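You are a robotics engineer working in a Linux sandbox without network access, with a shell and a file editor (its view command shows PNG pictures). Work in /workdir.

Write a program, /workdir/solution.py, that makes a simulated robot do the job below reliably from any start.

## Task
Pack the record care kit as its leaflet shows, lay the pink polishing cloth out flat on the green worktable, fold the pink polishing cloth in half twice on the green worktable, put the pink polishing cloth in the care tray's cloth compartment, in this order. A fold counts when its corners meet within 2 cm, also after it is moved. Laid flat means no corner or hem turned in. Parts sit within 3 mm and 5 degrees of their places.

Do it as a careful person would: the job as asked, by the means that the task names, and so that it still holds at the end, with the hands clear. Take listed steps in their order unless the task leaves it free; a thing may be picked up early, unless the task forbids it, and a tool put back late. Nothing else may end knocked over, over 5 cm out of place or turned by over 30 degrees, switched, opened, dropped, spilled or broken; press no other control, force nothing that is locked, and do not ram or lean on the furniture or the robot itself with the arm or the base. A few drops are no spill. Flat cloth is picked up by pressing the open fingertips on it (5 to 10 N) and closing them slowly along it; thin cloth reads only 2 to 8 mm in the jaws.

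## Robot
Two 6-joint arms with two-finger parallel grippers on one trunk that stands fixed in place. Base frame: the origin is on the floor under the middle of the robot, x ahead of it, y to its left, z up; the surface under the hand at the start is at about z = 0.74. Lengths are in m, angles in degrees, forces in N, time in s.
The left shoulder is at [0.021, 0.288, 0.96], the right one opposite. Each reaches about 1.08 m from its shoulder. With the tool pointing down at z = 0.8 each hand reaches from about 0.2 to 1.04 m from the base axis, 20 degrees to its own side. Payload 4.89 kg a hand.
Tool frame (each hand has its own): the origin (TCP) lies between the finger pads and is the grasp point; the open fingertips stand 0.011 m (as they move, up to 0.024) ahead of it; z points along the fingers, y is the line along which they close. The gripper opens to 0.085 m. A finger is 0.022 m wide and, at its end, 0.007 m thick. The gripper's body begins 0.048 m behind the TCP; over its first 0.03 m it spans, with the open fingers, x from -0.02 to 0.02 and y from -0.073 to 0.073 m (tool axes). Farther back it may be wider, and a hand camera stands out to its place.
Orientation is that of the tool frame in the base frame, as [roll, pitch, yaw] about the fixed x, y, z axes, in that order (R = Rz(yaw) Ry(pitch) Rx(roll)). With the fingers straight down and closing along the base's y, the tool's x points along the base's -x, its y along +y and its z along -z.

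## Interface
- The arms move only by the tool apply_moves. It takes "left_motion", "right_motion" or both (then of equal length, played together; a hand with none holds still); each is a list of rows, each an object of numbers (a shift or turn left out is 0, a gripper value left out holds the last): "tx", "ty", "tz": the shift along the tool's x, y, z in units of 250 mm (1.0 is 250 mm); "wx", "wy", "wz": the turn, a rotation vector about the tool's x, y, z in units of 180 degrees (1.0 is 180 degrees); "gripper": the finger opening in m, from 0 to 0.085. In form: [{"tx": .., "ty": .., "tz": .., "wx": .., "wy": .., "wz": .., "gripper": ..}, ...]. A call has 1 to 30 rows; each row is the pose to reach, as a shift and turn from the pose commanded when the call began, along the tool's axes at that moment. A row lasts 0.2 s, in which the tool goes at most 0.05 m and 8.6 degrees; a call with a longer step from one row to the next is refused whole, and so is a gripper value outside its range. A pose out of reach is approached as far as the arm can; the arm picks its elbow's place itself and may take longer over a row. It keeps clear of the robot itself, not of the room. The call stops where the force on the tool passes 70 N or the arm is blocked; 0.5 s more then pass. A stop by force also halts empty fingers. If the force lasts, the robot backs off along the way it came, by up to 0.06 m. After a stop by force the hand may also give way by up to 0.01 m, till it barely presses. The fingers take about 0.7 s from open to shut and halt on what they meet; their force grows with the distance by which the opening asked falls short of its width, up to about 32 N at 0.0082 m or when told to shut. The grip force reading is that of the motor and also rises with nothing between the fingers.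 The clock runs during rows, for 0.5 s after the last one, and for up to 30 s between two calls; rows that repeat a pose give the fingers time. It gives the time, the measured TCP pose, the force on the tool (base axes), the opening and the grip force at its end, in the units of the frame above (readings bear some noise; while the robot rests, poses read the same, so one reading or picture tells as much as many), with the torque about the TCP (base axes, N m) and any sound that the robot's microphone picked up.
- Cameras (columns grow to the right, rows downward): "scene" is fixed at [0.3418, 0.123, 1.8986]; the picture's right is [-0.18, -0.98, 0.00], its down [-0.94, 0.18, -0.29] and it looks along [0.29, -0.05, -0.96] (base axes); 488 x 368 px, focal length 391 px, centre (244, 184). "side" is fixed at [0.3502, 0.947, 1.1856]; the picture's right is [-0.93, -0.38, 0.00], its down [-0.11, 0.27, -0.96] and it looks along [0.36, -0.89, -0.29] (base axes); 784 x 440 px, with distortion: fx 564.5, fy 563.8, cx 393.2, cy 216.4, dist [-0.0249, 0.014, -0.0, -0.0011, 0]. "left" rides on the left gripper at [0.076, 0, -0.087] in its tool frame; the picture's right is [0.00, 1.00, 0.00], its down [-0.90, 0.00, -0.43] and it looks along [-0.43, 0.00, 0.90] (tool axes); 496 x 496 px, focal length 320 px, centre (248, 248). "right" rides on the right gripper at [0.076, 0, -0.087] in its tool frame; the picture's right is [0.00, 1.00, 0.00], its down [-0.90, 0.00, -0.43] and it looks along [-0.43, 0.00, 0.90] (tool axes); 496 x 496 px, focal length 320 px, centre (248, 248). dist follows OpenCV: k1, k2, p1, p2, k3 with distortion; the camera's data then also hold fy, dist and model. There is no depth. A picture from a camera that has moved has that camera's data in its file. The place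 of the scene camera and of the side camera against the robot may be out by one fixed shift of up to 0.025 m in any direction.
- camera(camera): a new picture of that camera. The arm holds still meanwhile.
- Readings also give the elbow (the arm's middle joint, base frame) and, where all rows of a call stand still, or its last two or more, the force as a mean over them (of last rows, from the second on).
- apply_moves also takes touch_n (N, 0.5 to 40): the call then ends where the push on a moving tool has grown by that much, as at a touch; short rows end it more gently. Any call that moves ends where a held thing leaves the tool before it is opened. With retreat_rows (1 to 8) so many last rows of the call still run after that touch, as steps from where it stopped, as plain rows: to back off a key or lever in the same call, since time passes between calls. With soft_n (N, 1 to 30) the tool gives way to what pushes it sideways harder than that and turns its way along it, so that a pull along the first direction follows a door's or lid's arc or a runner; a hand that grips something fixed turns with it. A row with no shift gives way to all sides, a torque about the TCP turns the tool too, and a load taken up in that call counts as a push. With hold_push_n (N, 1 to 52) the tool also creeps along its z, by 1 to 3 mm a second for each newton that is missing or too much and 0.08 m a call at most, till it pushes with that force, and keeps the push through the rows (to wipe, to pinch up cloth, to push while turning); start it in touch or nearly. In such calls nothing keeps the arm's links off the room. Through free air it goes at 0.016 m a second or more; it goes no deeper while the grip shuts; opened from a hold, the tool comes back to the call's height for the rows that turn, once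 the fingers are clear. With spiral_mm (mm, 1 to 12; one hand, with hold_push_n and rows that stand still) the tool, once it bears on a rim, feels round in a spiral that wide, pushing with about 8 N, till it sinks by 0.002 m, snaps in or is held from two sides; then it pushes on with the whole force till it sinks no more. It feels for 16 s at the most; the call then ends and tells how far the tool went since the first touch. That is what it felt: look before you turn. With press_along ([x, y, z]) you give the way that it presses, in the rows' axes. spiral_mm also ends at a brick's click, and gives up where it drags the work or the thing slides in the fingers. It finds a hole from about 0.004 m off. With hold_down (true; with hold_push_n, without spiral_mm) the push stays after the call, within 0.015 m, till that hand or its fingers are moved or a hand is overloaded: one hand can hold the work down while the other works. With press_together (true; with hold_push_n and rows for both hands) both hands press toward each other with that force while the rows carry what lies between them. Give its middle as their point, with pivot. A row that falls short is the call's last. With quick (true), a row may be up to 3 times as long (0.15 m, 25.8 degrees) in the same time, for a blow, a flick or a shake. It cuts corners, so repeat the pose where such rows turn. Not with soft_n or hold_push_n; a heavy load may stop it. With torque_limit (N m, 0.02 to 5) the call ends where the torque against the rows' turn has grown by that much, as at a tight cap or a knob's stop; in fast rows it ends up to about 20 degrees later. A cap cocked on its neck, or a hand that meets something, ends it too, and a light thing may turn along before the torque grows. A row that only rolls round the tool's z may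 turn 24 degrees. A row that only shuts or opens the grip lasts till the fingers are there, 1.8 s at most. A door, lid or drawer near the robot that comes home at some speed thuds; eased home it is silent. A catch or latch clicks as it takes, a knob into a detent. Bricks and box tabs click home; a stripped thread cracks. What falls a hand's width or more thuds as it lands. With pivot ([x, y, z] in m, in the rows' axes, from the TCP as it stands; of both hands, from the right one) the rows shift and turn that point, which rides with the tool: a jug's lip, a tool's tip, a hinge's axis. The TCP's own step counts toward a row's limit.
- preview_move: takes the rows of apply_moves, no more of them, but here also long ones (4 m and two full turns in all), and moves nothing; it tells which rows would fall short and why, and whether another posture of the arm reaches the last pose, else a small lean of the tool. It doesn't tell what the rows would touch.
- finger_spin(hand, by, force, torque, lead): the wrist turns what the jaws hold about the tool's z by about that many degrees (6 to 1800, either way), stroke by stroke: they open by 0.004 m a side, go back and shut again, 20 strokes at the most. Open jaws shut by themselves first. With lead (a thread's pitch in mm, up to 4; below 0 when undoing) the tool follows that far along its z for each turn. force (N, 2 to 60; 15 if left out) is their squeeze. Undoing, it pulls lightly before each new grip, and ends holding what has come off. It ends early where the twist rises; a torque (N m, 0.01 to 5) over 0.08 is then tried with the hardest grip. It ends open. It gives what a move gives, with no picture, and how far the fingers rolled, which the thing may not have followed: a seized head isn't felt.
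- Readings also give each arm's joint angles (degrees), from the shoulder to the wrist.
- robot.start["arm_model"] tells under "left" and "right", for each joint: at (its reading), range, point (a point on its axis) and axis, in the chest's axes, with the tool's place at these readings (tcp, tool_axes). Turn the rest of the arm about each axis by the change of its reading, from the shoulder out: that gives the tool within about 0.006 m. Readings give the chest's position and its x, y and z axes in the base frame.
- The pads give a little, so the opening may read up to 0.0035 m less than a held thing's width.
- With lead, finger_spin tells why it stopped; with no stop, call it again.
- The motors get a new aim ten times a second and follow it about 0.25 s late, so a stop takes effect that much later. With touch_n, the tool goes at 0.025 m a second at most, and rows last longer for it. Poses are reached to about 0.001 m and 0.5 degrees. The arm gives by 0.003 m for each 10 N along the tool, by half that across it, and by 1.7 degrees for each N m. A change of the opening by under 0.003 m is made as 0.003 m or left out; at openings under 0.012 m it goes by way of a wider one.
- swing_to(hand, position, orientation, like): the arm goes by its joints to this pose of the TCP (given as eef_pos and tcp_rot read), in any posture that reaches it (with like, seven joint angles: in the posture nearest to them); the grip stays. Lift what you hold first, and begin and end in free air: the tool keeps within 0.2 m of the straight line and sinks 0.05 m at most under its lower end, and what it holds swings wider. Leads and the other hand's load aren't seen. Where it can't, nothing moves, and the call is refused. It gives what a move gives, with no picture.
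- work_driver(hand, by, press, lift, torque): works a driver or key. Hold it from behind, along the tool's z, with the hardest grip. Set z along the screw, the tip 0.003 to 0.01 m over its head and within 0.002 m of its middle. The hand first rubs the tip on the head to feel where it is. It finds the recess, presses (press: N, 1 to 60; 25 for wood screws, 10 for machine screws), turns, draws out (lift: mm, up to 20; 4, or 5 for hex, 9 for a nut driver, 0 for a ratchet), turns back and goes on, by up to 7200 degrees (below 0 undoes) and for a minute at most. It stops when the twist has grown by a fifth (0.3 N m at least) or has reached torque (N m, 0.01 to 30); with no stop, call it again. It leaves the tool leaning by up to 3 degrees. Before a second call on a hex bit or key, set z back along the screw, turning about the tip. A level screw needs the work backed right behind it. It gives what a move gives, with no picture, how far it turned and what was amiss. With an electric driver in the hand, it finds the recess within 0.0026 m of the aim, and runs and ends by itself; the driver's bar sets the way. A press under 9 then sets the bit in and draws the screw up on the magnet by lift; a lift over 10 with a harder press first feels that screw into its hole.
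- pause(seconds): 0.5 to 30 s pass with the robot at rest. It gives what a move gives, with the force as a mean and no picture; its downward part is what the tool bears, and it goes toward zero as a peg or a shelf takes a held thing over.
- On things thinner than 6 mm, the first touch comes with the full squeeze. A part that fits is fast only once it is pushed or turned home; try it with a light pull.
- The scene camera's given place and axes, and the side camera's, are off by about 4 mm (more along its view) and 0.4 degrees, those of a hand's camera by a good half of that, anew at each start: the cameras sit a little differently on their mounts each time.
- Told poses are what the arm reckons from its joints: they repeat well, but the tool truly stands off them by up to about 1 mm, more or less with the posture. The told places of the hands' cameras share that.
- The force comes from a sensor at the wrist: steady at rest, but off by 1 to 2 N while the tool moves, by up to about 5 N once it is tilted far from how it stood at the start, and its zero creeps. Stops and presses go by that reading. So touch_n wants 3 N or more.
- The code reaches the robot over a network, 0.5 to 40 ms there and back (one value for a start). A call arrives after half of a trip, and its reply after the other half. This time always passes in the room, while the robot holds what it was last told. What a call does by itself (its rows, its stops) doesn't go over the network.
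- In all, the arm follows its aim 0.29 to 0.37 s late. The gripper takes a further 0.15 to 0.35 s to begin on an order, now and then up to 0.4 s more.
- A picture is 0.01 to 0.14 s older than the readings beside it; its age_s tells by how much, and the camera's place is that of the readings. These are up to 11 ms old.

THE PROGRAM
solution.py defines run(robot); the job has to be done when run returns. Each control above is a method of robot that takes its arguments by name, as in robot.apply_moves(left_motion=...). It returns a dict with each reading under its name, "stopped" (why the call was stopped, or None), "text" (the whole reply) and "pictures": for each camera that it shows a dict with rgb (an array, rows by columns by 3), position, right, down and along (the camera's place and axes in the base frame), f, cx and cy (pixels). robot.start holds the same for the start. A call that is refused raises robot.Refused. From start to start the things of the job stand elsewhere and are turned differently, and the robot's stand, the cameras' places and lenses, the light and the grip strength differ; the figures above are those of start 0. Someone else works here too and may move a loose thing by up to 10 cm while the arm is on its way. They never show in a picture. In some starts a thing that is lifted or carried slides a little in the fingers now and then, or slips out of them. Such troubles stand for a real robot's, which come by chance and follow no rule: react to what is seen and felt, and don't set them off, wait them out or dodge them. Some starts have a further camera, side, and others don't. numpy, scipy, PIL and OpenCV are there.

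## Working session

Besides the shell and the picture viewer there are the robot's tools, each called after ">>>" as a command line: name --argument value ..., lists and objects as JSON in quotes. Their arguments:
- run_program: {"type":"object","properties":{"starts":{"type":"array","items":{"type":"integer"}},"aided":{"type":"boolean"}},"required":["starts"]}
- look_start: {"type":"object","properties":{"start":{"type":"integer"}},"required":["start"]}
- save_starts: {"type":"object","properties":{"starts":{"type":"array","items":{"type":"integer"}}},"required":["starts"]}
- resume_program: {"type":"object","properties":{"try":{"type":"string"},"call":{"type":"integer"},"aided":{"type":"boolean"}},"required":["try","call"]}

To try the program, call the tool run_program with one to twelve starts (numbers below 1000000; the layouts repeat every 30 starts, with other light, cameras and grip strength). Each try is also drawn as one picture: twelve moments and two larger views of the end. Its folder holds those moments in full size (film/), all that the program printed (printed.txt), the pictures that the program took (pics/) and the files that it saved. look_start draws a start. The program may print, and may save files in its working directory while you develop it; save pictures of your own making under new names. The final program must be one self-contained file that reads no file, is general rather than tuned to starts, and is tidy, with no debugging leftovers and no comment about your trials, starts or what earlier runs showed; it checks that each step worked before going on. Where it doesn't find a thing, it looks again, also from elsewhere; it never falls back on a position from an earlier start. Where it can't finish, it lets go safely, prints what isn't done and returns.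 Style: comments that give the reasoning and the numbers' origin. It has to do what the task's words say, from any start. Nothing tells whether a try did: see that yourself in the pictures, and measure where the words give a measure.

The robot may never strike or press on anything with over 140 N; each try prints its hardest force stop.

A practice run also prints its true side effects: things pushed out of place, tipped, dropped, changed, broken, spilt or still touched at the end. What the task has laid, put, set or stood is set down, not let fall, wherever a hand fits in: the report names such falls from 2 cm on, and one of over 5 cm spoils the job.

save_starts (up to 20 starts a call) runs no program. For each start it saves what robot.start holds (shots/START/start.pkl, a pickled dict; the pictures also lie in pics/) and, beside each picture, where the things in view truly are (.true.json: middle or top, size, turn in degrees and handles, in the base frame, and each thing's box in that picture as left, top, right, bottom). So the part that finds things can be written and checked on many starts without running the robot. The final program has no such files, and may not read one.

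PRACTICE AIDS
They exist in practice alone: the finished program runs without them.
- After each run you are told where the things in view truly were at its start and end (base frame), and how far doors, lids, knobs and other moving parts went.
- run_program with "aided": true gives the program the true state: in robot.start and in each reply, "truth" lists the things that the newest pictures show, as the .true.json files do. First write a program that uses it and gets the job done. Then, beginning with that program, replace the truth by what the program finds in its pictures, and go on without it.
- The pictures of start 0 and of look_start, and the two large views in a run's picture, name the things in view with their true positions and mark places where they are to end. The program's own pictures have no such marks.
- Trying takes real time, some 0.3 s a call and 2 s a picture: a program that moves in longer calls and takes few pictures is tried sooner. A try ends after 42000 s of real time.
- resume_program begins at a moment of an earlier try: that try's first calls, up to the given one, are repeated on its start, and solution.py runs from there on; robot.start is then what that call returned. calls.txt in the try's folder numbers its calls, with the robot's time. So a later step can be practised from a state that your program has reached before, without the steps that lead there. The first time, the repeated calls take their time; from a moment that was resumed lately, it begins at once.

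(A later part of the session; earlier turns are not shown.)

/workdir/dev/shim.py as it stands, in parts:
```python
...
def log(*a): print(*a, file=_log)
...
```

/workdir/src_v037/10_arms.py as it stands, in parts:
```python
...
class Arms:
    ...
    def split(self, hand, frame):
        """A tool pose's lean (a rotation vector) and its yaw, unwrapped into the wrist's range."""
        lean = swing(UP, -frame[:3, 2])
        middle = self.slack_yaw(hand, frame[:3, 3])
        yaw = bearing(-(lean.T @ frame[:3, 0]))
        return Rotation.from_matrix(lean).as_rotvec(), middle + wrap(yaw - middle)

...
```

>>> run_program --starts '[1,5,6,9,11,12,14,16,17,20,23,26]' --aided true

```text
start 1: the program ran to its end; ended at 271 s after 144 calls; force stops 0; side effects: none; picture: runs/040_start1/film.png
truly, at the start (base frame, m): record care tray middle [0.677, -0.2, 0.761], turned -90.0 degrees; blue cleaner bottle middle [0.556, 0.121, 0.788], turned 67.0 degrees; orange cleaner bottle middle [0.53, -0.385, 0.776], turned -93.0 degrees; yellow stylus brush middle [0.53, -0.082, 0.774], turned -90.0 degrees; silver record weight middle [0.446, -0.027, 0.768], turned 152.0 degrees; black stylus scale middle [0.465, -0.365, 0.76], turned -84.0 degrees; walnut record brush middle [0.461, -0.23, 0.765], turned -104.0 degrees; green bubble level middle [0.478, -0.118, 0.76], turned -64.0 degrees; brass spindle adapter middle [0.53, -0.31, 0.765], turned -88.0 degrees; red stylus box middle [0.53, -0.148, 0.762], turned -85.0 degrees; purple stylus gel pot middle [0.533, -0.232, 0.762], turned -95.0 degrees; pink polishing cloth middle [0.75, 0.341, 0.758], its own corners [[0.762, 0.466, 0.76], [0.75, 0.364, 0.741], [0.83, 0.269, 0.741], [0.659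, 0.335, 0.741]], 32% lying open; green worktable top [0.72, -0.18, 0.74], turned -90.0 degrees; care tray's cloth compartment top [0.677, -0.079, 0.755], turned -90.0 degrees; beige work board middle [0.605, -0.2, 0.744], turned -90.0 degrees; yellow kids t-shirt middle [0.833, -0.736, 0.772], its own corners (two of the hem, then the upper outer ends) [[0.754, -0.74, 0.741], [0.826, -0.732, 0.741], [0.882, -0.834, 0.741], [0.778, -0.659, 0.741]], the middle of its top edge [0.917, -0.758, 0.745], 20% lying open
truly, at the end (base frame, m): record care tray middle [0.677, -0.2, 0.761], turned -90.0 degrees; blue cleaner bottle middle [0.735, -0.255, 0.802], turned 75.0 degrees; orange cleaner bottle middle [0.53, -0.385, 0.776], turned -93.0 degrees; yellow stylus brush middle [0.53, -0.082, 0.774], turned -90.0 degrees; silver record weight middle [0.675, -0.264, 0.774], turned 149.0 degrees; black stylus scale middle [0.465, -0.365, 0.76], turned -84.0 degrees; walnut record brush middle [0.461, -0.23, 0.765], turned -104.0 degrees; green bubble level middle [0.478, -0.118, 0.76], turned -64.0 degrees; brass spindle adapter middle [0.53, -0.31, 0.765], turned -88.0 degrees; red stylus box middle [0.53, -0.148, 0.762], turned -85.0 degrees; purple stylus gel pot middle [0.533, -0.232, 0.762], turned -95.0 degrees; pink polishing cloth middle [0.575, 0.192, 0.753], its own corners [[0.695, 0.202, 0.741], [0.546, 0.147, 0.75], [0.452, 0.115, 0.755], [0.583, 0.191, 0.741]], 33% lying open; green worktable top [0.72, -0.18, 0.74], turned -90.0 degrees; care tray's cloth compartment top [0.677, -0.079, 0.755], turned -90.0 degrees; beige work board middle [0.605, -0.2, 0.744], turned -90.0 degrees; white tape board middle [0.69, 0.07, 0.437], turned -90.0 degrees

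start 5: the program ran to its end; ended at 282 s after 166 calls; force stops 1, the hardest at 75 N; side effects: none; picture: runs/040_start5/film.png
truly, at the start (base frame, m): record care tray middle [0.577, -0.15, 0.761], turned -90.0 degrees; blue cleaner bottle middle [0.45, 0.159, 0.788], turned -166.0 degrees; orange cleaner bottle middle [0.43, -0.335, 0.776], turned -93.0 degrees; yellow stylus brush middle [0.456, -0.012, 0.774], turned -178.0 degrees; silver record weight middle [0.316, -0.002, 0.765], turned 1.0 degrees; black stylus scale middle [0.356, -0.36, 0.76], turned -13.0 degrees; walnut record brush middle [0.365, -0.19, 0.765], turned -94.0 degrees; green bubble level middle [0.39, -0.098, 0.76], turned -35.0 degrees; brass spindle adapter middle [0.43, -0.26, 0.765], turned -88.0 degrees; red stylus box middle [0.448, -0.098, 0.762], turned -121.0 degrees; purple stylus gel pot middle [0.433, -0.182, 0.762], turned -95.0 degrees; pink polishing cloth middle [0.65, 0.363, 0.757], its own corners [[0.63, 0.474, 0.741], [0.673, 0.396, 0.741], [0.744, 0.309, 0.741], [0.552, 0.339, 0.741]], 32% lying open; green worktable top [0.62, -0.13, 0.74], turned -90.0 degrees; care tray's cloth compartment top [0.577, -0.029, 0.755], turned -90.0 degrees; beige work board middle [0.505, -0.15, 0.744], turned -90.0 degrees; care kit leaflet middle [0.999, 0.277, 0.975], turned -89.0 degrees
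truly, at the end (base frame, m): record care tray middle [0.577, -0.15, 0.761], turned -90.0 degrees; blue cleaner bottle middle [0.635, -0.204, 0.802], turned -152.0 degrees; orange cleaner bottle middle [0.43, -0.335, 0.776], turned -93.0 degrees; yellow stylus brush middle [0.456, -0.012, 0.774], turned -178.0 degrees; silver record weight middle [0.575, -0.215, 0.774], turned 4.0 degrees; black stylus scale middle [0.356, -0.36, 0.76], turned -13.0 degrees; walnut record brush middle [0.365, -0.19, 0.765], turned -94.0 degrees; green bubble level middle [0.39, -0.098, 0.76], turned -35.0 degrees; brass spindle adapter middle [0.43, -0.26, 0.765], turned -88.0 degrees; red stylus box middle [0.448, -0.098, 0.762], turned -121.0 degrees; purple stylus gel pot middle [0.433, -0.182, 0.762], turned -95.0 degrees; pink polishing cloth middle [0.588, 0.258, 0.744], its own corners [[0.712, 0.133, 0.75], [0.548, 0.174, 0.741], [0.459, 0.377, 0.741], [0.706, 0.37, 0.741]], 84% lying open; green worktable top [0.62, -0.13, 0.74], turned -90.0 degrees; care tray's cloth compartment top [0.577, -0.029, 0.755], turned -90.0 degrees; care kit leaflet middle [0.999, 0.277, 0.975], turned -89.0 degrees; beige work board middle [0.505, -0.15, 0.744], turned -90.0 degrees

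start 6: the program ran to its end; ended at 281 s after 148 calls; force stops 0; side effects: none; picture: runs/040_start6/film.png
truly, at the start (base frame, m): record care tray middle [0.527, -0.2, 0.761], turned -90.0 degrees; blue cleaner bottle middle [0.425, 0.087, 0.788], turned -117.0 degrees; orange cleaner bottle middle [0.399, -0.375, 0.776], turned 25.0 degrees; yellow stylus brush middle [0.393, -0.072, 0.774], turned 57.0 degrees; silver record weight middle [0.288, -0.02, 0.768], turned -77.0 degrees; black stylus scale middle [0.307, -0.431, 0.758], turned 145.0 degrees; walnut record brush middle [0.315, -0.24, 0.765], turned -94.0 degrees; green bubble level middle [0.319, -0.142, 0.76], turned -110.0 degrees; brass spindle adapter middle [0.38, -0.31, 0.765], turned -88.0 degrees; red stylus box middle [0.38, -0.148, 0.762], turned -85.0 degrees; purple stylus gel pot middle [0.383, -0.232, 0.762], turned -95.0 degrees; pink polishing cloth middle [0.646, 0.368, 0.757], its own corners [[0.667, 0.485, 0.741], [0.661, 0.384, 0.741], [0.722, 0.296, 0.741], [0.547, 0.36, 0.741]], 33% lying open; green worktable top [0.57, -0.18, 0.74], turned -90.0 degrees; care tray's cloth compartment top [0.527, -0.079, 0.755], turned -90.0 degrees; beige work board middle [0.455, -0.2, 0.744], turned -90.0 degrees; care kit leaflet middle [0.95, 0.257, 0.975], turned -91.0 degrees
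truly, at the end (base frame, m): record care tray middle [0.527, -0.2, 0.761], turned -90.0 degrees; blue cleaner bottle middle [0.585, -0.255, 0.802], turned -105.0 degrees; orange cleaner bottle middle [0.399, -0.375, 0.776], turned 25.0 degrees; yellow stylus brush middle [0.393, -0.072, 0.774], turned 57.0 degrees; silver record weight middle [0.525, -0.265, 0.774], turned -76.0 degrees; black stylus scale middle [0.307, -0.431, 0.758], turned 145.0 degrees; walnut record brush middle [0.315, -0.24, 0.765], turned -94.0 degrees; green bubble level middle [0.319, -0.142, 0.76], turned -110.0 degrees; brass spindle adapter middle [0.38, -0.31, 0.765], turned -88.0 degrees; red stylus box middle [0.38, -0.148, 0.762], turned -85.0 degrees; purple stylus gel pot middle [0.383, -0.232, 0.762], turned -95.0 degrees; pink polishing cloth middle [0.595, 0.22, 0.754], its own corners [[0.597, 0.209, 0.741], [0.49, 0.095, 0.744], [0.578, 0.197, 0.741], [0.701, 0.349, 0.741]], 45% lying open; green worktable top [0.57, -0.18, 0.74], turned -90.0 degrees; care tray's cloth compartment top [0.527, -0.079, 0.755], turned -90.0 degrees; beige work board middle [0.455, -0.2, 0.744], turned -90.0 degrees

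start 9: the program ran to its end; ended at 368 s after 216 calls; force stops 1, the hardest at 80 N; side effects: none; picture: runs/040_start9/film.png
truly, at the start (base frame, m): record care tray middle [0.577, -0.25, 0.761], turned -90.0 degrees; blue cleaner bottle middle [0.423, -0.055, 0.796], turned 121.0 degrees; orange cleaner bottle middle [0.431, -0.419, 0.776], turned -133.0 degrees; yellow stylus brush middle [0.43, -0.132, 0.774], turned -90.0 degrees; silver record weight middle [0.4, 0.058, 0.759], turned 44.0 degrees; black stylus scale middle [0.38, -0.484, 0.757], turned 29.0 degrees; walnut record brush middle [0.365, -0.29, 0.765], turned -94.0 degrees; green bubble level middle [0.385, -0.143, 0.76], turned 99.0 degrees; brass spindle adapter middle [0.43, -0.36, 0.765], turned -88.0 degrees; red stylus box middle [0.43, -0.198, 0.762], turned -85.0 degrees; purple stylus gel pot middle [0.433, -0.282, 0.762], turned -95.0 degrees; pink polishing cloth middle [0.631, 0.319, 0.759], its own corners [[0.598, 0.409, 0.741], [0.633, 0.339, 0.741], [0.733, 0.284, 0.741], [0.546, 0.272, 0.741]], 31% lying open; green worktable top [0.62, -0.23, 0.74], turned -90.0 degrees; care tray's cloth compartment top [0.577, -0.129, 0.755], turned -90.0 degrees; beige work board middle [0.505, -0.25, 0.744], turned -90.0 degrees; care kit leaflet middle [0.998, 0.191, 0.975], turned -88.0 degrees
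truly, at the end (base frame, m): record care tray middle [0.577, -0.25, 0.761], turned -90.0 degrees; blue cleaner bottle middle [0.635, -0.305, 0.802], turned 134.0 degrees; orange cleaner bottle middle [0.431, -0.419, 0.776], turned -133.0 degrees; yellow stylus brush middle [0.43, -0.132, 0.774], turned -90.0 degrees; silver record weight middle [0.575, -0.315, 0.774], turned 38.0 degrees; black stylus scale middle [0.38, -0.484, 0.757], turned 29.0 degrees; walnut record brush middle [0.365, -0.29, 0.765], turned -94.0 degrees; green bubble level middle [0.385, -0.143, 0.76], turned 99.0 degrees; brass spindle adapter middle [0.43, -0.36, 0.765], turned -88.0 degrees; red stylus box middle [0.43, -0.198, 0.762], turned -85.0 degrees; purple stylus gel pot middle [0.433, -0.282, 0.762], turned -95.0 degrees; pink polishing cloth middle [0.577, -0.133, 0.761], its own corners [[0.629, -0.076, 0.76], [0.633, -0.072, 0.765], [0.638, -0.074, 0.759], [0.636, -0.079, 0.758]], 27% lying open; green worktable top [0.62, -0.23, 0.74], turned -90.0 degrees; care tray's cloth compartment top [0.577, -0.129, 0.755], turned -90.0 degrees; beige work board middle [0.505, -0.25, 0.744], turned -90.0 degrees

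start 11: the program ran to its end; ended at 284 s after 174 calls; force stops 0; side effects: none; picture: runs/040_start11/film.png
truly, at the start (base frame, m): record care tray middle [0.577, -0.25, 0.761], turned -90.0 degrees; blue cleaner bottle middle [0.436, -0.035, 0.796], turned -85.0 degrees; orange cleaner bottle middle [0.43, -0.435, 0.776], turned -93.0 degrees; yellow stylus brush middle [0.423, -0.119, 0.774], turned -46.0 degrees; silver record weight middle [0.347, -0.067, 0.768], turned -121.0 degrees; black stylus scale middle [0.378, -0.516, 0.751], turned -52.0 degrees; walnut record brush middle [0.365, -0.29, 0.765], turned -94.0 degrees; green bubble level middle [0.375, -0.145, 0.76], turned 12.0 degrees; brass spindle adapter middle [0.446, -0.362, 0.765], turned -82.0 degrees; red stylus box middle [0.43, -0.198, 0.762], turned -85.0 degrees; purple stylus gel pot middle [0.433, -0.282, 0.762], turned -95.0 degrees; pink polishing cloth middle [0.63, 0.334, 0.758], its own corners [[0.693, 0.438, 0.741], [0.646, 0.35, 0.741], [0.704, 0.257, 0.741], [0.524, 0.328, 0.741]], 35% lying open; green worktable top [0.62, -0.23, 0.74], turned -90.0 degrees; care tray's cloth compartment top [0.577, -0.129, 0.755], turned -90.0 degrees; beige work board middle [0.505, -0.25, 0.744], turned -90.0 degrees; care kit leaflet middle [0.992, 0.211, 0.975], turned -90.0 degrees
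truly, at the end (base frame, m): record care tray middle [0.577, -0.25, 0.761], turned -90.0 degrees; blue cleaner bottle middle [0.635, -0.304, 0.802], turned -67.0 degrees; orange cleaner bottle middle [0.43, -0.435, 0.776], turned -93.0 degrees; yellow stylus brush middle [0.423, -0.119, 0.774], turned -46.0 degrees; silver record weight middle [0.575, -0.315, 0.774], turned -124.0 degrees; black stylus scale middle [0.378, -0.516, 0.751], turned -52.0 degrees; walnut record brush middle [0.365, -0.29, 0.765], turned -94.0 degrees; green bubble level middle [0.375, -0.145, 0.76], turned 12.0 degrees; brass spindle adapter middle [0.446, -0.362, 0.765], turned -82.0 degrees; red stylus box middle [0.43, -0.198, 0.762], turned -85.0 degrees; purple stylus gel pot middle [0.433, -0.282, 0.762], turned -95.0 degrees; pink polishing cloth middle [0.572, -0.129, 0.762], its own corners [[0.626, -0.076, 0.763], [0.629, -0.071, 0.762], [0.651, -0.085, 0.756], [0.608, -0.095, 0.756]], 29% lying open; green worktable top [0.62, -0.23, 0.74], turned -90.0 degrees; care tray's cloth compartment top [0.577, -0.129, 0.755], turned -90.0 degrees; beige work board middle [0.505, -0.25, 0.744], turned -90.0 degrees

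start 12: the program ran to its end; ended at 291 s after 185 calls; force stops 1, the hardest at 80 N; side effects: none; picture: runs/040_start12/film.png
truly, at the start (base frame, m): record care tray middle [0.534, -0.21, 0.761], turned 95.0 degrees; blue cleaner bottle middle [0.466, 0.149, 0.788], turned -174.0 degrees; orange cleaner bottle middle [0.38, -0.335, 0.776], turned -93.0 degrees; yellow stylus brush middle [0.366, -0.007, 0.774], turned -1.0 degrees; silver record weight middle [0.306, 0.046, 0.768], turned -168.0 degrees; black stylus scale middle [0.315, -0.315, 0.76], turned -84.0 degrees; walnut record brush middle [0.315, -0.19, 0.765], turned -94.0 degrees; green bubble level middle [0.289, -0.069, 0.76], turned 53.0 degrees; brass spindle adapter middle [0.38, -0.26, 0.765], turned -88.0 degrees; red stylus box middle [0.38, -0.098, 0.762], turned -85.0 degrees; purple stylus gel pot middle [0.383, -0.182, 0.762], turned -95.0 degrees; pink polishing cloth middle [0.549, 0.414, 0.759], its own corners [[0.546, 0.527, 0.743], [0.581, 0.445, 0.741], [0.633, 0.349, 0.741], [0.474, 0.373, 0.741]], 30% lying open; green worktable top [0.57, -0.13, 0.74], turned -90.0 degrees; care tray's cloth compartment top [0.544, -0.33, 0.755], turned 95.0 degrees; beige work board middle [0.455, -0.15, 0.744], turned -90.0 degrees
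truly, at the end (base frame, m): record care tray middle [0.534, -0.21, 0.761], turned 95.0 degrees; orange cleaner bottle middle [0.38, -0.335, 0.776], turned -93.0 degrees; yellow stylus brush middle [0.366, -0.007, 0.774], turned -1.0 degrees; silver record weight middle [0.531, -0.145, 0.774], turned 177.0 degrees; black stylus scale middle [0.315, -0.315, 0.76], turned -84.0 degrees; walnut record brush middle [0.315, -0.19, 0.765], turned -94.0 degrees; green bubble level middle [0.289, -0.069, 0.76], turned 53.0 degrees; brass spindle adapter middle [0.38, -0.26, 0.765], turned -88.0 degrees; red stylus box middle [0.38, -0.098, 0.762], turned -85.0 degrees; purple stylus gel pot middle [0.383, -0.182, 0.762], turned -95.0 degrees; pink polishing cloth middle [0.582, 0.236, 0.742], its own corners [[0.45, 0.353, 0.746], [0.704, 0.365, 0.746], [0.715, 0.121, 0.753], [0.474, 0.121, 0.741]], 95% lying open; green worktable top [0.57, -0.13, 0.74], turned -90.0 degrees; care kit leaflet middle [0.956, 0.309, 0.975], turned -90.0 degrees; beige work board middle [0.455, -0.15, 0.744], turned -90.0 degrees

start 14: the program ran to its end; ended at 280 s after 183 calls; force stops 1, the hardest at 83 N; side effects: none; picture: runs/040_start14/film.png
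truly, at the start (base frame, m): record care tray middle [0.577, -0.2, 0.761], turned -90.0 degrees; blue cleaner bottle middle [0.499, 0.072, 0.788], turned 157.0 degrees; orange cleaner bottle middle [0.43, -0.385, 0.776], turned -93.0 degrees; yellow stylus brush middle [0.455, -0.069, 0.774], turned -170.0 degrees; silver record weight middle [0.339, 0.038, 0.765], turned -123.0 degrees; black stylus scale middle [0.41, -0.473, 0.751], turned -160.0 degrees; walnut record brush middle [0.367, -0.273, 0.765], turned -95.0 degrees; green bubble level middle [0.345, -0.073, 0.76], turned 27.0 degrees; brass spindle adapter middle [0.43, -0.31, 0.765], turned -88.0 degrees; red stylus box middle [0.417, -0.058, 0.762], turned 87.0 degrees; purple stylus gel pot middle [0.433, -0.232, 0.762], turned -95.0 degrees; pink polishing cloth middle [0.677, 0.337, 0.759], its own corners [[0.638, 0.427, 0.741], [0.691, 0.357, 0.741], [0.776, 0.324, 0.741], [0.628, 0.289, 0.741]], 28% lying open; green worktable top [0.62, -0.18, 0.74], turned -90.0 degrees; care tray's cloth compartment top [0.577, -0.079, 0.755], turned -90.0 degrees; beige work board middle [0.505, -0.2, 0.744], turned -90.0 degrees
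truly, at the end (base frame, m): record care tray middle [0.577, -0.2, 0.761], turned -90.0 degrees; blue cleaner bottle middle [0.635, -0.255, 0.802], turned 170.0 degrees; orange cleaner bottle middle [0.43, -0.385, 0.776], turned -93.0 degrees; yellow stylus brush middle [0.451, -0.109, 0.758], turned 162.0 degrees; silver record weight middle [0.575, -0.265, 0.774], turned -123.0 degrees; black stylus scale middle [0.41, -0.473, 0.751], turned -160.0 degrees; walnut record brush middle [0.367, -0.273, 0.765], turned -95.0 degrees; green bubble level middle [0.345, -0.073, 0.76], turned 27.0 degrees; brass spindle adapter middle [0.43, -0.31, 0.765], turned -88.0 degrees; red stylus box middle [0.417, -0.058, 0.762], turned 87.0 degrees; purple stylus gel pot middle [0.433, -0.232, 0.762], turned -95.0 degrees; pink polishing cloth middle [0.522, -0.101, 0.774], its own corners [[0.629, -0.022, 0.756], [0.591, -0.094, 0.756], [0.521, -0.016, 0.756], [0.531, -0.075, 0.764]], 28% lying open; green worktable top [0.62, -0.18, 0.74], turned -90.0 degrees; care tray's cloth compartment top [0.577, -0.079, 0.755], turned -90.0 degrees; beige work board middle [0.505, -0.2, 0.744], turned -90.0 degrees

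start 16: the program ran to its end; ended at 273 s after 158 calls; force stops 0; side effects: none; picture: runs/040_start16/film.png
truly, at the start (base frame, m): record care tray middle [0.727, -0.2, 0.761], turned -90.0 degrees; blue cleaner bottle middle [0.475, 0.09, 0.758], turned 4.0 degrees; orange cleaner bottle middle [0.58, -0.385, 0.776], turned -93.0 degrees; yellow stylus brush middle [0.58, -0.082, 0.774], turned -90.0 degrees; silver record weight middle [0.653, 0.105, 0.759], turned -23.0 degrees; black stylus scale middle [0.512, -0.399, 0.76], turned -34.0 degrees; walnut record brush middle [0.515, -0.24, 0.765], turned -94.0 degrees; green bubble level middle [0.536, -0.089, 0.76], turned 7.0 degrees; brass spindle adapter middle [0.58, -0.31, 0.765], turned -88.0 degrees; red stylus box middle [0.574, -0.174, 0.762], turned 171.0 degrees; purple stylus gel pot middle [0.583, -0.232, 0.762], turned -95.0 degrees; pink polishing cloth middle [0.897, 0.384, 0.759], its own corners [[0.852, 0.467, 0.741], [0.892, 0.393, 0.741], [0.991, 0.353, 0.742], [0.855, 0.368, 0.741]], 28% lying open; green worktable top [0.77, -0.18, 0.74], turned -90.0 degrees; care tray's cloth compartment top [0.727, -0.079, 0.755], turned -90.0 degrees; beige work board middle [0.655, -0.2, 0.744], turned -90.0 degrees
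truly, at the end (base frame, m): record care tray middle [0.727, -0.2, 0.761], turned -90.0 degrees; blue cleaner bottle middle [0.785, -0.254, 0.802], turned 100.0 degrees; orange cleaner bottle middle [0.58, -0.385, 0.776], turned -93.0 degrees; yellow stylus brush middle [0.58, -0.082, 0.774], turned -90.0 degrees; silver record weight middle [0.726, -0.265, 0.774], turned -24.0 degrees; black stylus scale middle [0.512, -0.399, 0.76], turned -34.0 degrees; walnut record brush middle [0.515, -0.24, 0.765], turned -94.0 degrees; green bubble level middle [0.536, -0.089, 0.76], turned 7.0 degrees; brass spindle adapter middle [0.58, -0.31, 0.765], turned -88.0 degrees; red stylus box middle [0.574, -0.174, 0.762], turned 171.0 degrees; purple stylus gel pot middle [0.583, -0.232, 0.762], turned -95.0 degrees; pink polishing cloth middle [0.654, 0.141, 0.749], its own corners [[0.688, 0.139, 0.744], [0.66, 0.019, 0.753], [0.504, 0.089, 0.741], [0.647, 0.298, 0.744]], 57% lying open; green worktable top [0.77, -0.18, 0.74], turned -90.0 degrees; care tray's cloth compartment top [0.727, -0.079, 0.755], turned -90.0 degrees; beige work board middle [0.655, -0.2, 0.744], turned -90.0 degrees

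start 17: the program ran to its end; ended at 277 s after 147 calls; force stops 1, the hardest at 138 N; side effects: none; picture: runs/040_start17/film.png
truly, at the start (base frame, m): record care tray middle [0.527, -0.25, 0.761], turned -90.0 degrees; blue cleaner bottle middle [0.33, 0.024, 0.788], turned -160.0 degrees; orange cleaner bottle middle [0.363, -0.415, 0.776], turned 89.0 degrees; yellow stylus brush middle [0.38, -0.132, 0.774], turned -90.0 degrees; silver record weight middle [0.36, -0.066, 0.768], turned -12.0 degrees; black stylus scale middle [0.326, -0.529, 0.751], turned -144.0 degrees; walnut record brush middle [0.315, -0.29, 0.765], turned -94.0 degrees; green bubble level middle [0.315, -0.175, 0.76], turned -91.0 degrees; brass spindle adapter middle [0.38, -0.36, 0.765], turned -88.0 degrees; red stylus box middle [0.401, -0.175, 0.762], turned 81.0 degrees; purple stylus gel pot middle [0.383, -0.282, 0.762], turned -95.0 degrees; pink polishing cloth middle [0.562, 0.341, 0.757], its own corners [[0.565, 0.453, 0.741], [0.573, 0.364, 0.741], [0.639, 0.249, 0.741], [0.477, 0.326, 0.741]], 33% lying open; green worktable top [0.57, -0.23, 0.74], turned -90.0 degrees; care tray's cloth compartment top [0.527, -0.129, 0.755], turned -90.0 degrees; beige work board middle [0.455, -0.25, 0.744], turned -90.0 degrees; care kit leaflet middle [0.949, 0.22, 0.975], turned -89.0 degrees
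truly, at the end (base frame, m): record care tray middle [0.527, -0.25, 0.761], turned -90.0 degrees; blue cleaner bottle middle [0.585, -0.305, 0.802], turned -153.0 degrees; orange cleaner bottle middle [0.363, -0.415, 0.776], turned 89.0 degrees; yellow stylus brush middle [0.38, -0.132, 0.774], turned -90.0 degrees; silver record weight middle [0.526, -0.315, 0.774], turned -17.0 degrees; black stylus scale middle [0.326, -0.529, 0.751], turned -144.0 degrees; walnut record brush middle [0.315, -0.29, 0.765], turned -94.0 degrees; green bubble level middle [0.315, -0.175, 0.76], turned -91.0 degrees; brass spindle adapter middle [0.38, -0.36, 0.765], turned -88.0 degrees; red stylus box middle [0.401, -0.175, 0.762], turned 81.0 degrees; purple stylus gel pot middle [0.383, -0.282, 0.762], turned -95.0 degrees; pink polishing cloth middle [0.565, 0.111, 0.754], its own corners [[0.502, 0.081, 0.75], [0.536, 0.161, 0.751], [0.693, 0.189, 0.748], [0.587, 0.082, 0.745]], 38% lying open; green worktable top [0.57, -0.23, 0.74], turned -90.0 degrees; care tray's cloth compartment top [0.527, -0.129, 0.755], turned -90.0 degrees; beige work board middle [0.455, -0.25, 0.744], turned -90.0 degrees

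start 20: the program ran to its end; ended at 320 s after 170 calls; force stops 1, the hardest at 129 N; side effects: none; picture: runs/040_start20/film.png
truly, at the start (base frame, m): record care tray middle [0.725, -0.209, 0.761], turned -91.0 degrees; blue cleaner bottle middle [0.599, 0.126, 0.788], turned 55.0 degrees; orange cleaner bottle middle [0.575, -0.392, 0.776], turned -94.0 degrees; yellow stylus brush middle [0.579, -0.089, 0.774], turned -91.0 degrees; silver record weight middle [0.489, -0.014, 0.768], turned -150.0 degrees; black stylus scale middle [0.511, -0.371, 0.76], turned -85.0 degrees; walnut record brush middle [0.512, -0.246, 0.765], turned -95.0 degrees; green bubble level middle [0.541, -0.083, 0.76], turned 0.0 degrees; brass spindle adapter middle [0.572, -0.33, 0.765], turned 54.0 degrees; red stylus box middle [0.578, -0.155, 0.762], turned -86.0 degrees; purple stylus gel pot middle [0.58, -0.239, 0.762], turned -96.0 degrees; pink polishing cloth middle [0.768, 0.384, 0.759], its own corners [[0.809, 0.499, 0.742], [0.799, 0.394, 0.741], [0.84, 0.31, 0.741], [0.671, 0.383, 0.741]], 31% lying open; green worktable top [0.77, -0.18, 0.74], turned -90.0 degrees; care tray's cloth compartment top [0.726, -0.088, 0.755], turned -91.0 degrees; beige work board middle [0.653, -0.208, 0.744], turned -91.0 degrees
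truly, at the end (base frame, m): record care tray middle [0.725, -0.209, 0.761], turned -91.0 degrees; blue cleaner bottle middle [0.782, -0.264, 0.802], turned 67.0 degrees; orange cleaner bottle middle [0.575, -0.392, 0.776], turned -94.0 degrees; yellow stylus brush middle [0.579, -0.089, 0.774], turned -91.0 degrees; silver record weight middle [0.722, -0.274, 0.774], turned -157.0 degrees; black stylus scale middle [0.511, -0.371, 0.76], turned -85.0 degrees; walnut record brush middle [0.512, -0.246, 0.765], turned -95.0 degrees; green bubble level middle [0.541, -0.083, 0.76], turned 0.0 degrees; brass spindle adapter middle [0.572, -0.33, 0.765], turned 54.0 degrees; red stylus box middle [0.578, -0.155, 0.762], turned -86.0 degrees; purple stylus gel pot middle [0.58, -0.239, 0.762], turned -96.0 degrees; pink polishing cloth middle [0.685, 0.202, 0.748], its own corners [[0.666, 0.276, 0.741], [0.648, 0.334, 0.741], [0.568, 0.113, 0.747], [0.761, 0.103, 0.745]], 59% lying open; care tray's cloth compartment top [0.726, -0.088, 0.755], turned -91.0 degrees; beige work board middle [0.653, -0.208, 0.744], turned -91.0 degrees; care kit leaflet middle [1.151, 0.242, 0.975], turned -92.0 degrees

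start 23: the program ran to its end; ended at 294 s after 178 calls; force stops 0; side effects: none; picture: runs/040_start23/film.png
truly, at the start (base frame, m): record care tray middle [0.577, -0.3, 0.761], turned -90.0 degrees; blue cleaner bottle middle [0.332, -0.013, 0.758], turned -179.0 degrees; orange cleaner bottle middle [0.431, -0.51, 0.776], turned 12.0 degrees; yellow stylus brush middle [0.455, -0.167, 0.774], turned 38.0 degrees; silver record weight middle [0.428, 0.013, 0.759], turned 177.0 degrees; black stylus scale middle [0.357, -0.509, 0.76], turned -161.0 degrees; walnut record brush middle [0.365, -0.34, 0.765], turned -94.0 degrees; green bubble level middle [0.357, -0.2, 0.76], turned 4.0 degrees; brass spindle adapter middle [0.43, -0.41, 0.765], turned -88.0 degrees; red stylus box middle [0.443, -0.277, 0.762], turned -9.0 degrees; purple stylus gel pot middle [0.431, -0.346, 0.762], turned 177.0 degrees; pink polishing cloth middle [0.735, 0.251, 0.76], its own corners [[0.726, 0.357, 0.742], [0.747, 0.272, 0.741], [0.82, 0.189, 0.741], [0.645, 0.243, 0.741]], 30% lying open; green worktable top [0.62, -0.28, 0.74], turned -90.0 degrees; care tray's cloth compartment top [0.577, -0.179, 0.755], turned -90.0 degrees; beige work board middle [0.505, -0.3, 0.744], turned -90.0 degrees
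truly, at the end (base frame, m): record care tray middle [0.577, -0.3, 0.761], turned -90.0 degrees; blue cleaner bottle middle [0.635, -0.355, 0.802], turned 130.0 degrees; orange cleaner bottle middle [0.431, -0.51, 0.776], turned 12.0 degrees; yellow stylus brush middle [0.455, -0.167, 0.774], turned 38.0 degrees; silver record weight middle [0.575, -0.365, 0.774], turned 174.0 degrees; black stylus scale middle [0.357, -0.509, 0.76], turned -161.0 degrees; walnut record brush middle [0.365, -0.34, 0.765], turned -94.0 degrees; green bubble level middle [0.357, -0.2, 0.76], turned 4.0 degrees; brass spindle adapter middle [0.43, -0.41, 0.765], turned -88.0 degrees; red stylus box middle [0.443, -0.277, 0.762], turned -9.0 degrees; purple stylus gel pot middle [0.431, -0.346, 0.762], turned 177.0 degrees; pink polishing cloth middle [0.604, 0.088, 0.747], its own corners [[0.528, 0.18, 0.741], [0.709, 0.215, 0.741], [0.714, -0.022, 0.741], [0.516, -0.022, 0.741]], 75% lying open; green worktable top [0.62, -0.28, 0.74], turned -90.0 degrees; care tray's cloth compartment top [0.577, -0.179, 0.755], turned -90.0 degrees; care kit leaflet middle [1.007, 0.17, 0.975], turned -89.0 degrees; beige work board middle [0.505, -0.3, 0.744], turned -90.0 degrees

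start 26: the program ran to its end; ended at 266 s after 170 calls; force stops 0; side effects: none; picture: runs/040_start26/film.png
truly, at the start (base frame, m): record care tray middle [0.577, -0.25, 0.761], turned -90.0 degrees; blue cleaner bottle middle [0.481, 0.044, 0.758], turned -3.0 degrees; orange cleaner bottle middle [0.451, -0.449, 0.776], turned 47.0 degrees; yellow stylus brush middle [0.418, -0.138, 0.774], turned 32.0 degrees; silver record weight middle [0.364, 0.038, 0.759], turned 13.0 degrees; black stylus scale middle [0.365, -0.415, 0.76], turned -84.0 degrees; walnut record brush middle [0.365, -0.29, 0.765], turned -94.0 degrees; green bubble level middle [0.319, -0.107, 0.756], turned -114.0 degrees; brass spindle adapter middle [0.433, -0.375, 0.765], turned -59.0 degrees; red stylus box middle [0.43, -0.198, 0.762], turned -85.0 degrees; purple stylus gel pot middle [0.433, -0.282, 0.762], turned -95.0 degrees; pink polishing cloth middle [0.634, 0.338, 0.756], its own corners [[0.616, 0.438, 0.741], [0.641, 0.36, 0.741], [0.727, 0.282, 0.741], [0.554, 0.308, 0.741]], 33% lying open; green worktable top [0.62, -0.23, 0.74], turned -90.0 degrees; care tray's cloth compartment top [0.577, -0.129, 0.755], turned -90.0 degrees; beige work board middle [0.505, -0.25, 0.744], turned -90.0 degrees
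truly, at the end (base frame, m): record care tray middle [0.577, -0.25, 0.761], turned -90.0 degrees; blue cleaner bottle middle [0.635, -0.305, 0.802], turned 28.0 degrees; orange cleaner bottle middle [0.451, -0.449, 0.776], turned 47.0 degrees; yellow stylus brush middle [0.418, -0.138, 0.774], turned 32.0 degrees; silver record weight middle [0.575, -0.315, 0.774], turned 14.0 degrees; black stylus scale middle [0.365, -0.415, 0.76], turned -84.0 degrees; walnut record brush middle [0.365, -0.29, 0.765], turned -94.0 degrees; green bubble level middle [0.319, -0.107, 0.756], turned -114.0 degrees; brass spindle adapter middle [0.433, -0.375, 0.765], turned -59.0 degrees; red stylus box middle [0.43, -0.198, 0.762], turned -85.0 degrees; purple stylus gel pot middle [0.433, -0.282, 0.762], turned -95.0 degrees; pink polishing cloth middle [0.651, 0.206, 0.75], its own corners [[0.643, 0.226, 0.742], [0.692, 0.288, 0.762], [0.704, 0.057, 0.741], [0.731, 0.262, 0.755]], 41% lying open; green worktable top [0.62, -0.23, 0.74], turned -90.0 degrees; care tray's cloth compartment top [0.577, -0.129, 0.755], turned -90.0 degrees; care kit leaflet middle [0.995, 0.22, 0.975], turned -90.0 degrees; beige work board middle [0.505, -0.25, 0.744], turned -90.0 degrees
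```

```bash
cd /workdir; cat > dev/ov.sh <<'E'
#!/bin/bash
# ov.sh PREFIX: one line a start
for d in $(ls -d /workdir/runs/$1_start* | sort -V); do echo -n "${d##*start}: "; sed -n '/^SPOT/,$p' $d/log.txt | grep -E "^CLOTH (see)|^> (spread|pull|roll|wipe|fold|stow)|GIVEUP|CRASH|^DONE" | python3 -c "
import sys,re
o=[];last=''
for l in sys.stdin:
    w=l.split()
    if w[0]=='CLOTH':
        d=[int(x) for x in w[11:15]+w[16:18]]; s='%s/%s'%(w[7].lstrip('0'),w[9])
        if last=='fold_once': s+='(%d,%d)'%min((d[0],d[2]),(d[1],d[3]),key=sum)
        if last in('fold_twice','stow'): s+='(%d)'%max(d)
        o.append(s)
    elif w[0]=='>': last=w[1]; o.append({'fold_once':'F1','fold_twice':'F2','roll_out':'roll','wipe':'w'}.get(w[1],w[1]))
    else: o.append(l.strip()[:50])
print(' '.join(o))"; done
E
chmod +x dev/ov.sh; dev/ov.sh 040
```

```text
1: .32/56 pull .8/22 spread .89/17 w .62/25 pull .43/35 pull .35/41 spread GIVEUP the cloth could not be laid flat
5: .32/62 spread .74/28 spread .97/16 w .32/48 pull .4/45 spread .63/39 spread GIVEUP the cloth could not be laid flat
6: .33/56 spread .44/39 spread .57/37 pull .57/39 spread .73/28 pull GIVEUP the cloth could not be laid flat
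9: .31/62 pull .8/28 spread .99/17 w .47/27 spread .97/10 w .88/32 spread .96/12 w .97/7 F1 .52/9(2,2) F2 .27/16(14) stow .27/39(10) DONE
11: .35/58 spread .35/58 pull .82/33 spread .9/32 w .94/15 w .99/6 F1 .52/8(2,6) F2 .28/31(50) stow .29/43(44) DONE
12: .3/64 spread .33/44 spread .33/44 pull .4/48 spread .82/31 w .82/31 w .82/31 w .82/31 w .9/23 w .87/22 spread GIVEUP the cloth could not be laid flat
14: .28/62 pull .81/28 spread .96/15 w .97/11 w .94/11 w .95/9 F1 .51/13(4,2) F2 .32/44(148) stow .28/76(112) DONE
16: .28/61 pull .56/38 spread .96/16 w .63/23 pull .53/42 spread .6/28 pull GIVEUP the cloth could not be laid flat
17: .33/63 spread .33/45 pull .49/37 spread .78/30 w .2/62 pull .23/71 pull pull pull GIVEUP the cloth could not be laid flat
20: .31/64 pull .81/22 spread .93/21 w .42/55 spread .9/30 w .33/53 pull .46/38 spread GIVEUP the cloth could not be laid flat
23: .3/67 pull .76/23 spread .94/16 w .66/21 spread .85/24 w .65/27 pull .59/38 spread GIVEUP the cloth could not be laid flat
26: .33/52 pull .69/38 spread .88/31 w .37/37 spread .55/29 pull .46/26 spread GIVEUP the cloth could not be laid flat
```

```bash
cd /workdir; for s in 1 9 17 23; do echo == $s; sed -n '/^> wipe/,/^CLOTH see/p' runs/040_start$s/log.txt | head -14 | grep -v "pic v\|^<" | sed -E "s/real [0-9/]+ t [0-9.]+//; s/ the commanded pose[^(]*//; s/'hold_push_n': //; s/\{'quick': True\}/q/; s/[][']//g" | cut -c1-200 | sed -n '1p;4,10p'; done; grep -h "stopped" runs/040_start*/log.txt | grep -v "held thing\|touch_n" | cut -c1-160
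```

```text
== 1
> wipe 0.487 0.139,0.707 0.138
 92 apply 4    (l, 0.6408, 0.138, 0.7898, -179.9, -11.8, 179.8, 0.1, 0.3, 0.5, 0.064) (r, 0.5183, 0.1384, 0.7893, 180.0, 11.9, 179.7, 0.3, -0.8, 0.1, 0.064)
 93 apply 4    (l, 0.6403, 0.1384, 0.7625, -179.9, -11.8, 179.8, 0.2, 0.5, 0.8, 0.064) (r, 0.5185, 0.1389, 0.7626, 180.0, 11.9, 179.7, 0.4, -0.5, 0.2, 0.064)
 94 apply 4 {10.0, hold_down: True}   (r, 0.5198, 0.1397, 0.7606, 179.7, 11.9, -179.9, -1.9, -0.1, 10.4, 0.0656)
 95 apply 14 {3.0}  stopped in row 12 (right hand): the held thing left the tool;(l, 0.7068, 0.1343, 0.759, -179.3, -14.5, 179.0, -12.9, -1.4, 6.8, 0.0651) stopped in row 12 (right hand): the held thi
 96 apply 3    (l, 0.7061, 0.1347, 0.8878, -179.7, -14.1, 178.8, -6.1, 0.1, -0.6, 0.0636) (r, 0.5227, 0.1392, 0.8797, 179.8, 12.2, -179.7, 6.3, -1.0, -1.0, 0.0636)
 97 apply 9 q   (l, 0.4177, 0.6179, 1.0194, -179.7, 0.4, -179.7, 0.5, 0.3, -0.1, 0.064)
 98 apply 8 q   (r, 0.5822, 0.1678, 1.0394, -179.9, -11.9, 64.7, 0.0, -0.3, -0.2, 0.0847)
== 9
> wipe 0.468 0.092,0.714 0.092
 89 apply 4    (l, 0.6471, 0.0921, 0.7894, -180.0, -12.0, -179.9, -0.5, -0.8, 0.6, 0.0644) (r, 0.4994, 0.0916, 0.7891, -179.9, 12.0, -179.9, -0.3, -0.7, 0.4, 0.064)
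 90 apply 4    (l, 0.6471, 0.0919, 0.7621, -180.0, -12.1, -179.9, -0.2, 0.4, 0.3, 0.0644) (r, 0.4992, 0.0917, 0.7626, -179.9, 12.0, -179.9, 0.0, -0.5, 0.4, 0.064)
 91 apply 4 {10.0, hold_down: True}   (r, 0.5006, 0.0929, 0.7592, 179.7, 11.9, -179.9, -2.5, 0.3, 9.2, 0.066)
 92 apply 12 {3.0}   (l, 0.7325, 0.0907, 0.759, 179.6, -12.9, -178.9, -25.6, 0.1, 14.6, 0.066)
 93 apply 3   stopped in row 3 (right hand): the held thing left the tool;(l, 0.7312, 0.0914, 0.8513, 179.8, -13.5, -178.4, -7.2, -0.5, 0.0, 0.0632) (r, 0.5085, 0.0914, 0.852, -180.0, 13.1, 178.5, 6.6
 94 apply 10 q   (l, 0.4252, 0.6229, 1.0174, -179.9, 0.6, 179.6, 0.2, -0.6, -0.5, 0.0636)
 95 apply 7 q   (r, 0.5734, 0.1214, 1.0389, -179.7, -11.7, 65.5, 0.0, -1.0, -0.3, 0.0852)
== 17
> wipe 0.681 0.028,0.687 0.226
 112 apply 4    (l, 0.6847, 0.1596, 0.7896, -180.0, -12.0, -91.5, 0.5, -0.5, 0.2, 0.0635) (r, 0.682, 0.0593, 0.7893, 179.8, 11.9, -91.8, 1.3, 0.7, -0.1, 0.0642)
 113 apply 4    (l, 0.6852, 0.1599, 0.7624, -180.0, -12.0, -91.4, 0.3, -0.2, -0.3, 0.0635) (r, 0.6826, 0.0595, 0.7628, 179.9, 11.9, -91.8, 0.9, 0.1, 0.4, 0.0642)
 114 apply 4 {10.0, hold_down: True}   (r, 0.6827, 0.0608, 0.7603, 179.6, 12.1, -91.7, -0.4, -1.0, 9.4, 0.0654)
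 115 apply 16 {3.0}   (l, 0.6884, 0.2777, 0.7601, 179.6, -15.3, -88.2, -1.2, -64.8, 19.8, 0.0642)
 116 apply 3    (l, 0.686, 0.2753, 0.8792, 179.7, -14.6, -88.6, -1.5, -48.6, 0.1, 0.0635) (r, 0.6788, 0.0797, 0.8783, -179.9, 14.8, -94.4, 3.7, 48.8, -0.1, 0.0635)
 117 apply 8 q  stopped in row 3 (left hand): the force on the tool passed its limit at 138 N (the readings are from after the stop);(l, 0.6664, 0.2943, 0.8897, -178.7, -14.8, -94.8, -0.8, -0.2, 0.2, 
 118 apply 12 q   (r, 0.5841, 0.0964, 1.0425, -179.4, -13.2, 64.6, 1.5, 0.7, -0.4, 0.0851) stops so far: 1, the hardest at 138 N
== 23
> wipe 0.482 0.174,0.72  0.162
 104 apply 4    (l, 0.6541, 0.1652, 0.79, -179.7, -12.0, 177.3, 0.2, -0.1, 0.5, 0.0643) (r, 0.5129, 0.1728, 0.7893, 179.8, 12.2, 177.0, 0.3, 0.0, 0.2, 0.064)
 105 apply 4    (l, 0.6545, 0.1651, 0.7624, 179.9, -11.9, 177.0, -0.3, 0.5, 0.3, 0.0643) (r, 0.5129, 0.1726, 0.7626, 179.8, 12.2, 177.0, 0.5, 0.0, 0.0, 0.064)
 106 apply 4 {10.0, hold_down: True}   (r, 0.5145, 0.1733, 0.7601, 179.8, 12.1, 177.1, -0.4, 0.2, 8.7, 0.0656)
 107 apply 13 {3.0}   (l, 0.7417, 0.1597, 0.7601, -179.2, -13.8, 174.7, -40.4, 5.2, 18.7, 0.0659)
 108 apply 3   stopped in row 3 (right hand): the held thing left the tool;(l, 0.7373, 0.1588, 0.8708, 179.9, -14.4, 174.2, -9.5, 0.7, -0.2, 0.064) (r, 0.5306, 0.1701, 0.8703, -180.0, 14.5, 179.3, 9.6
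 109 apply 9 q   (l, 0.4131, 0.6146, 1.0169, 180.0, 0.8, -178.9, -0.1, -0.5, 0.7, 0.0643)
 110 apply 4 q   (r, 0.6363, 0.0987, 1.038, 180.0, -12.6, 179.1, -0.9, 0.4, 0.0, 0.0851)
 [129] apply 3 {'quick': True} real 3/1250 t 202.1 stopped in row 3 (left hand): the arm was blocked (arm near the other arm); the commanded pose is now the mea
 [134] apply 3 {'quick': True} real 3/1273 t 209.1 stopped in row 2 (left hand): the arm was blocked (arm near the other arm); the commanded pose is now the mea
 [145] apply 16 {'hold_push_n': 3.0} real 34/1376 t 225.5 stopped in row 13 (left hand): the force on the tool passed its limit at 80 N (the readings are from a
 [92] apply 12 {'hold_push_n': 3.0} real 28/663 t 138.3 stopped in row 12 (left hand): the force on the tool passed its limit at 83 N (the readings are from aft
 [26] apply 3 {'hold_push_n': 8, 'spiral_mm': 4} real 15/134 t 37.9 stopped in row 3 (right hand): it sank and bears again, or is held from two sides; the comma
 [117] apply 8 {'quick': True} real 13/1348 t 215.6 stopped in row 3 (left hand): the force on the tool passed its limit at 138 N (the readings are from after t
 [127] apply 7 {'quick': True} real 14/1418 t 222.4 stopped in row 4 (right hand): the force on the tool passed its limit at 129 N (the readings are from after 
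 [105] apply 12 {'hold_push_n': 3.0} real 36/1193 t 175.3 stopped in row 12 (left hand): the force on the tool passed its limit at 75 N (the readings are from a
 [156] apply 13 {'hold_push_n': 3.0} real 26/1654 t 263.5 stopped in row 13 (left hand): the force on the tool passed its limit at 80 N (the readings are from a
```

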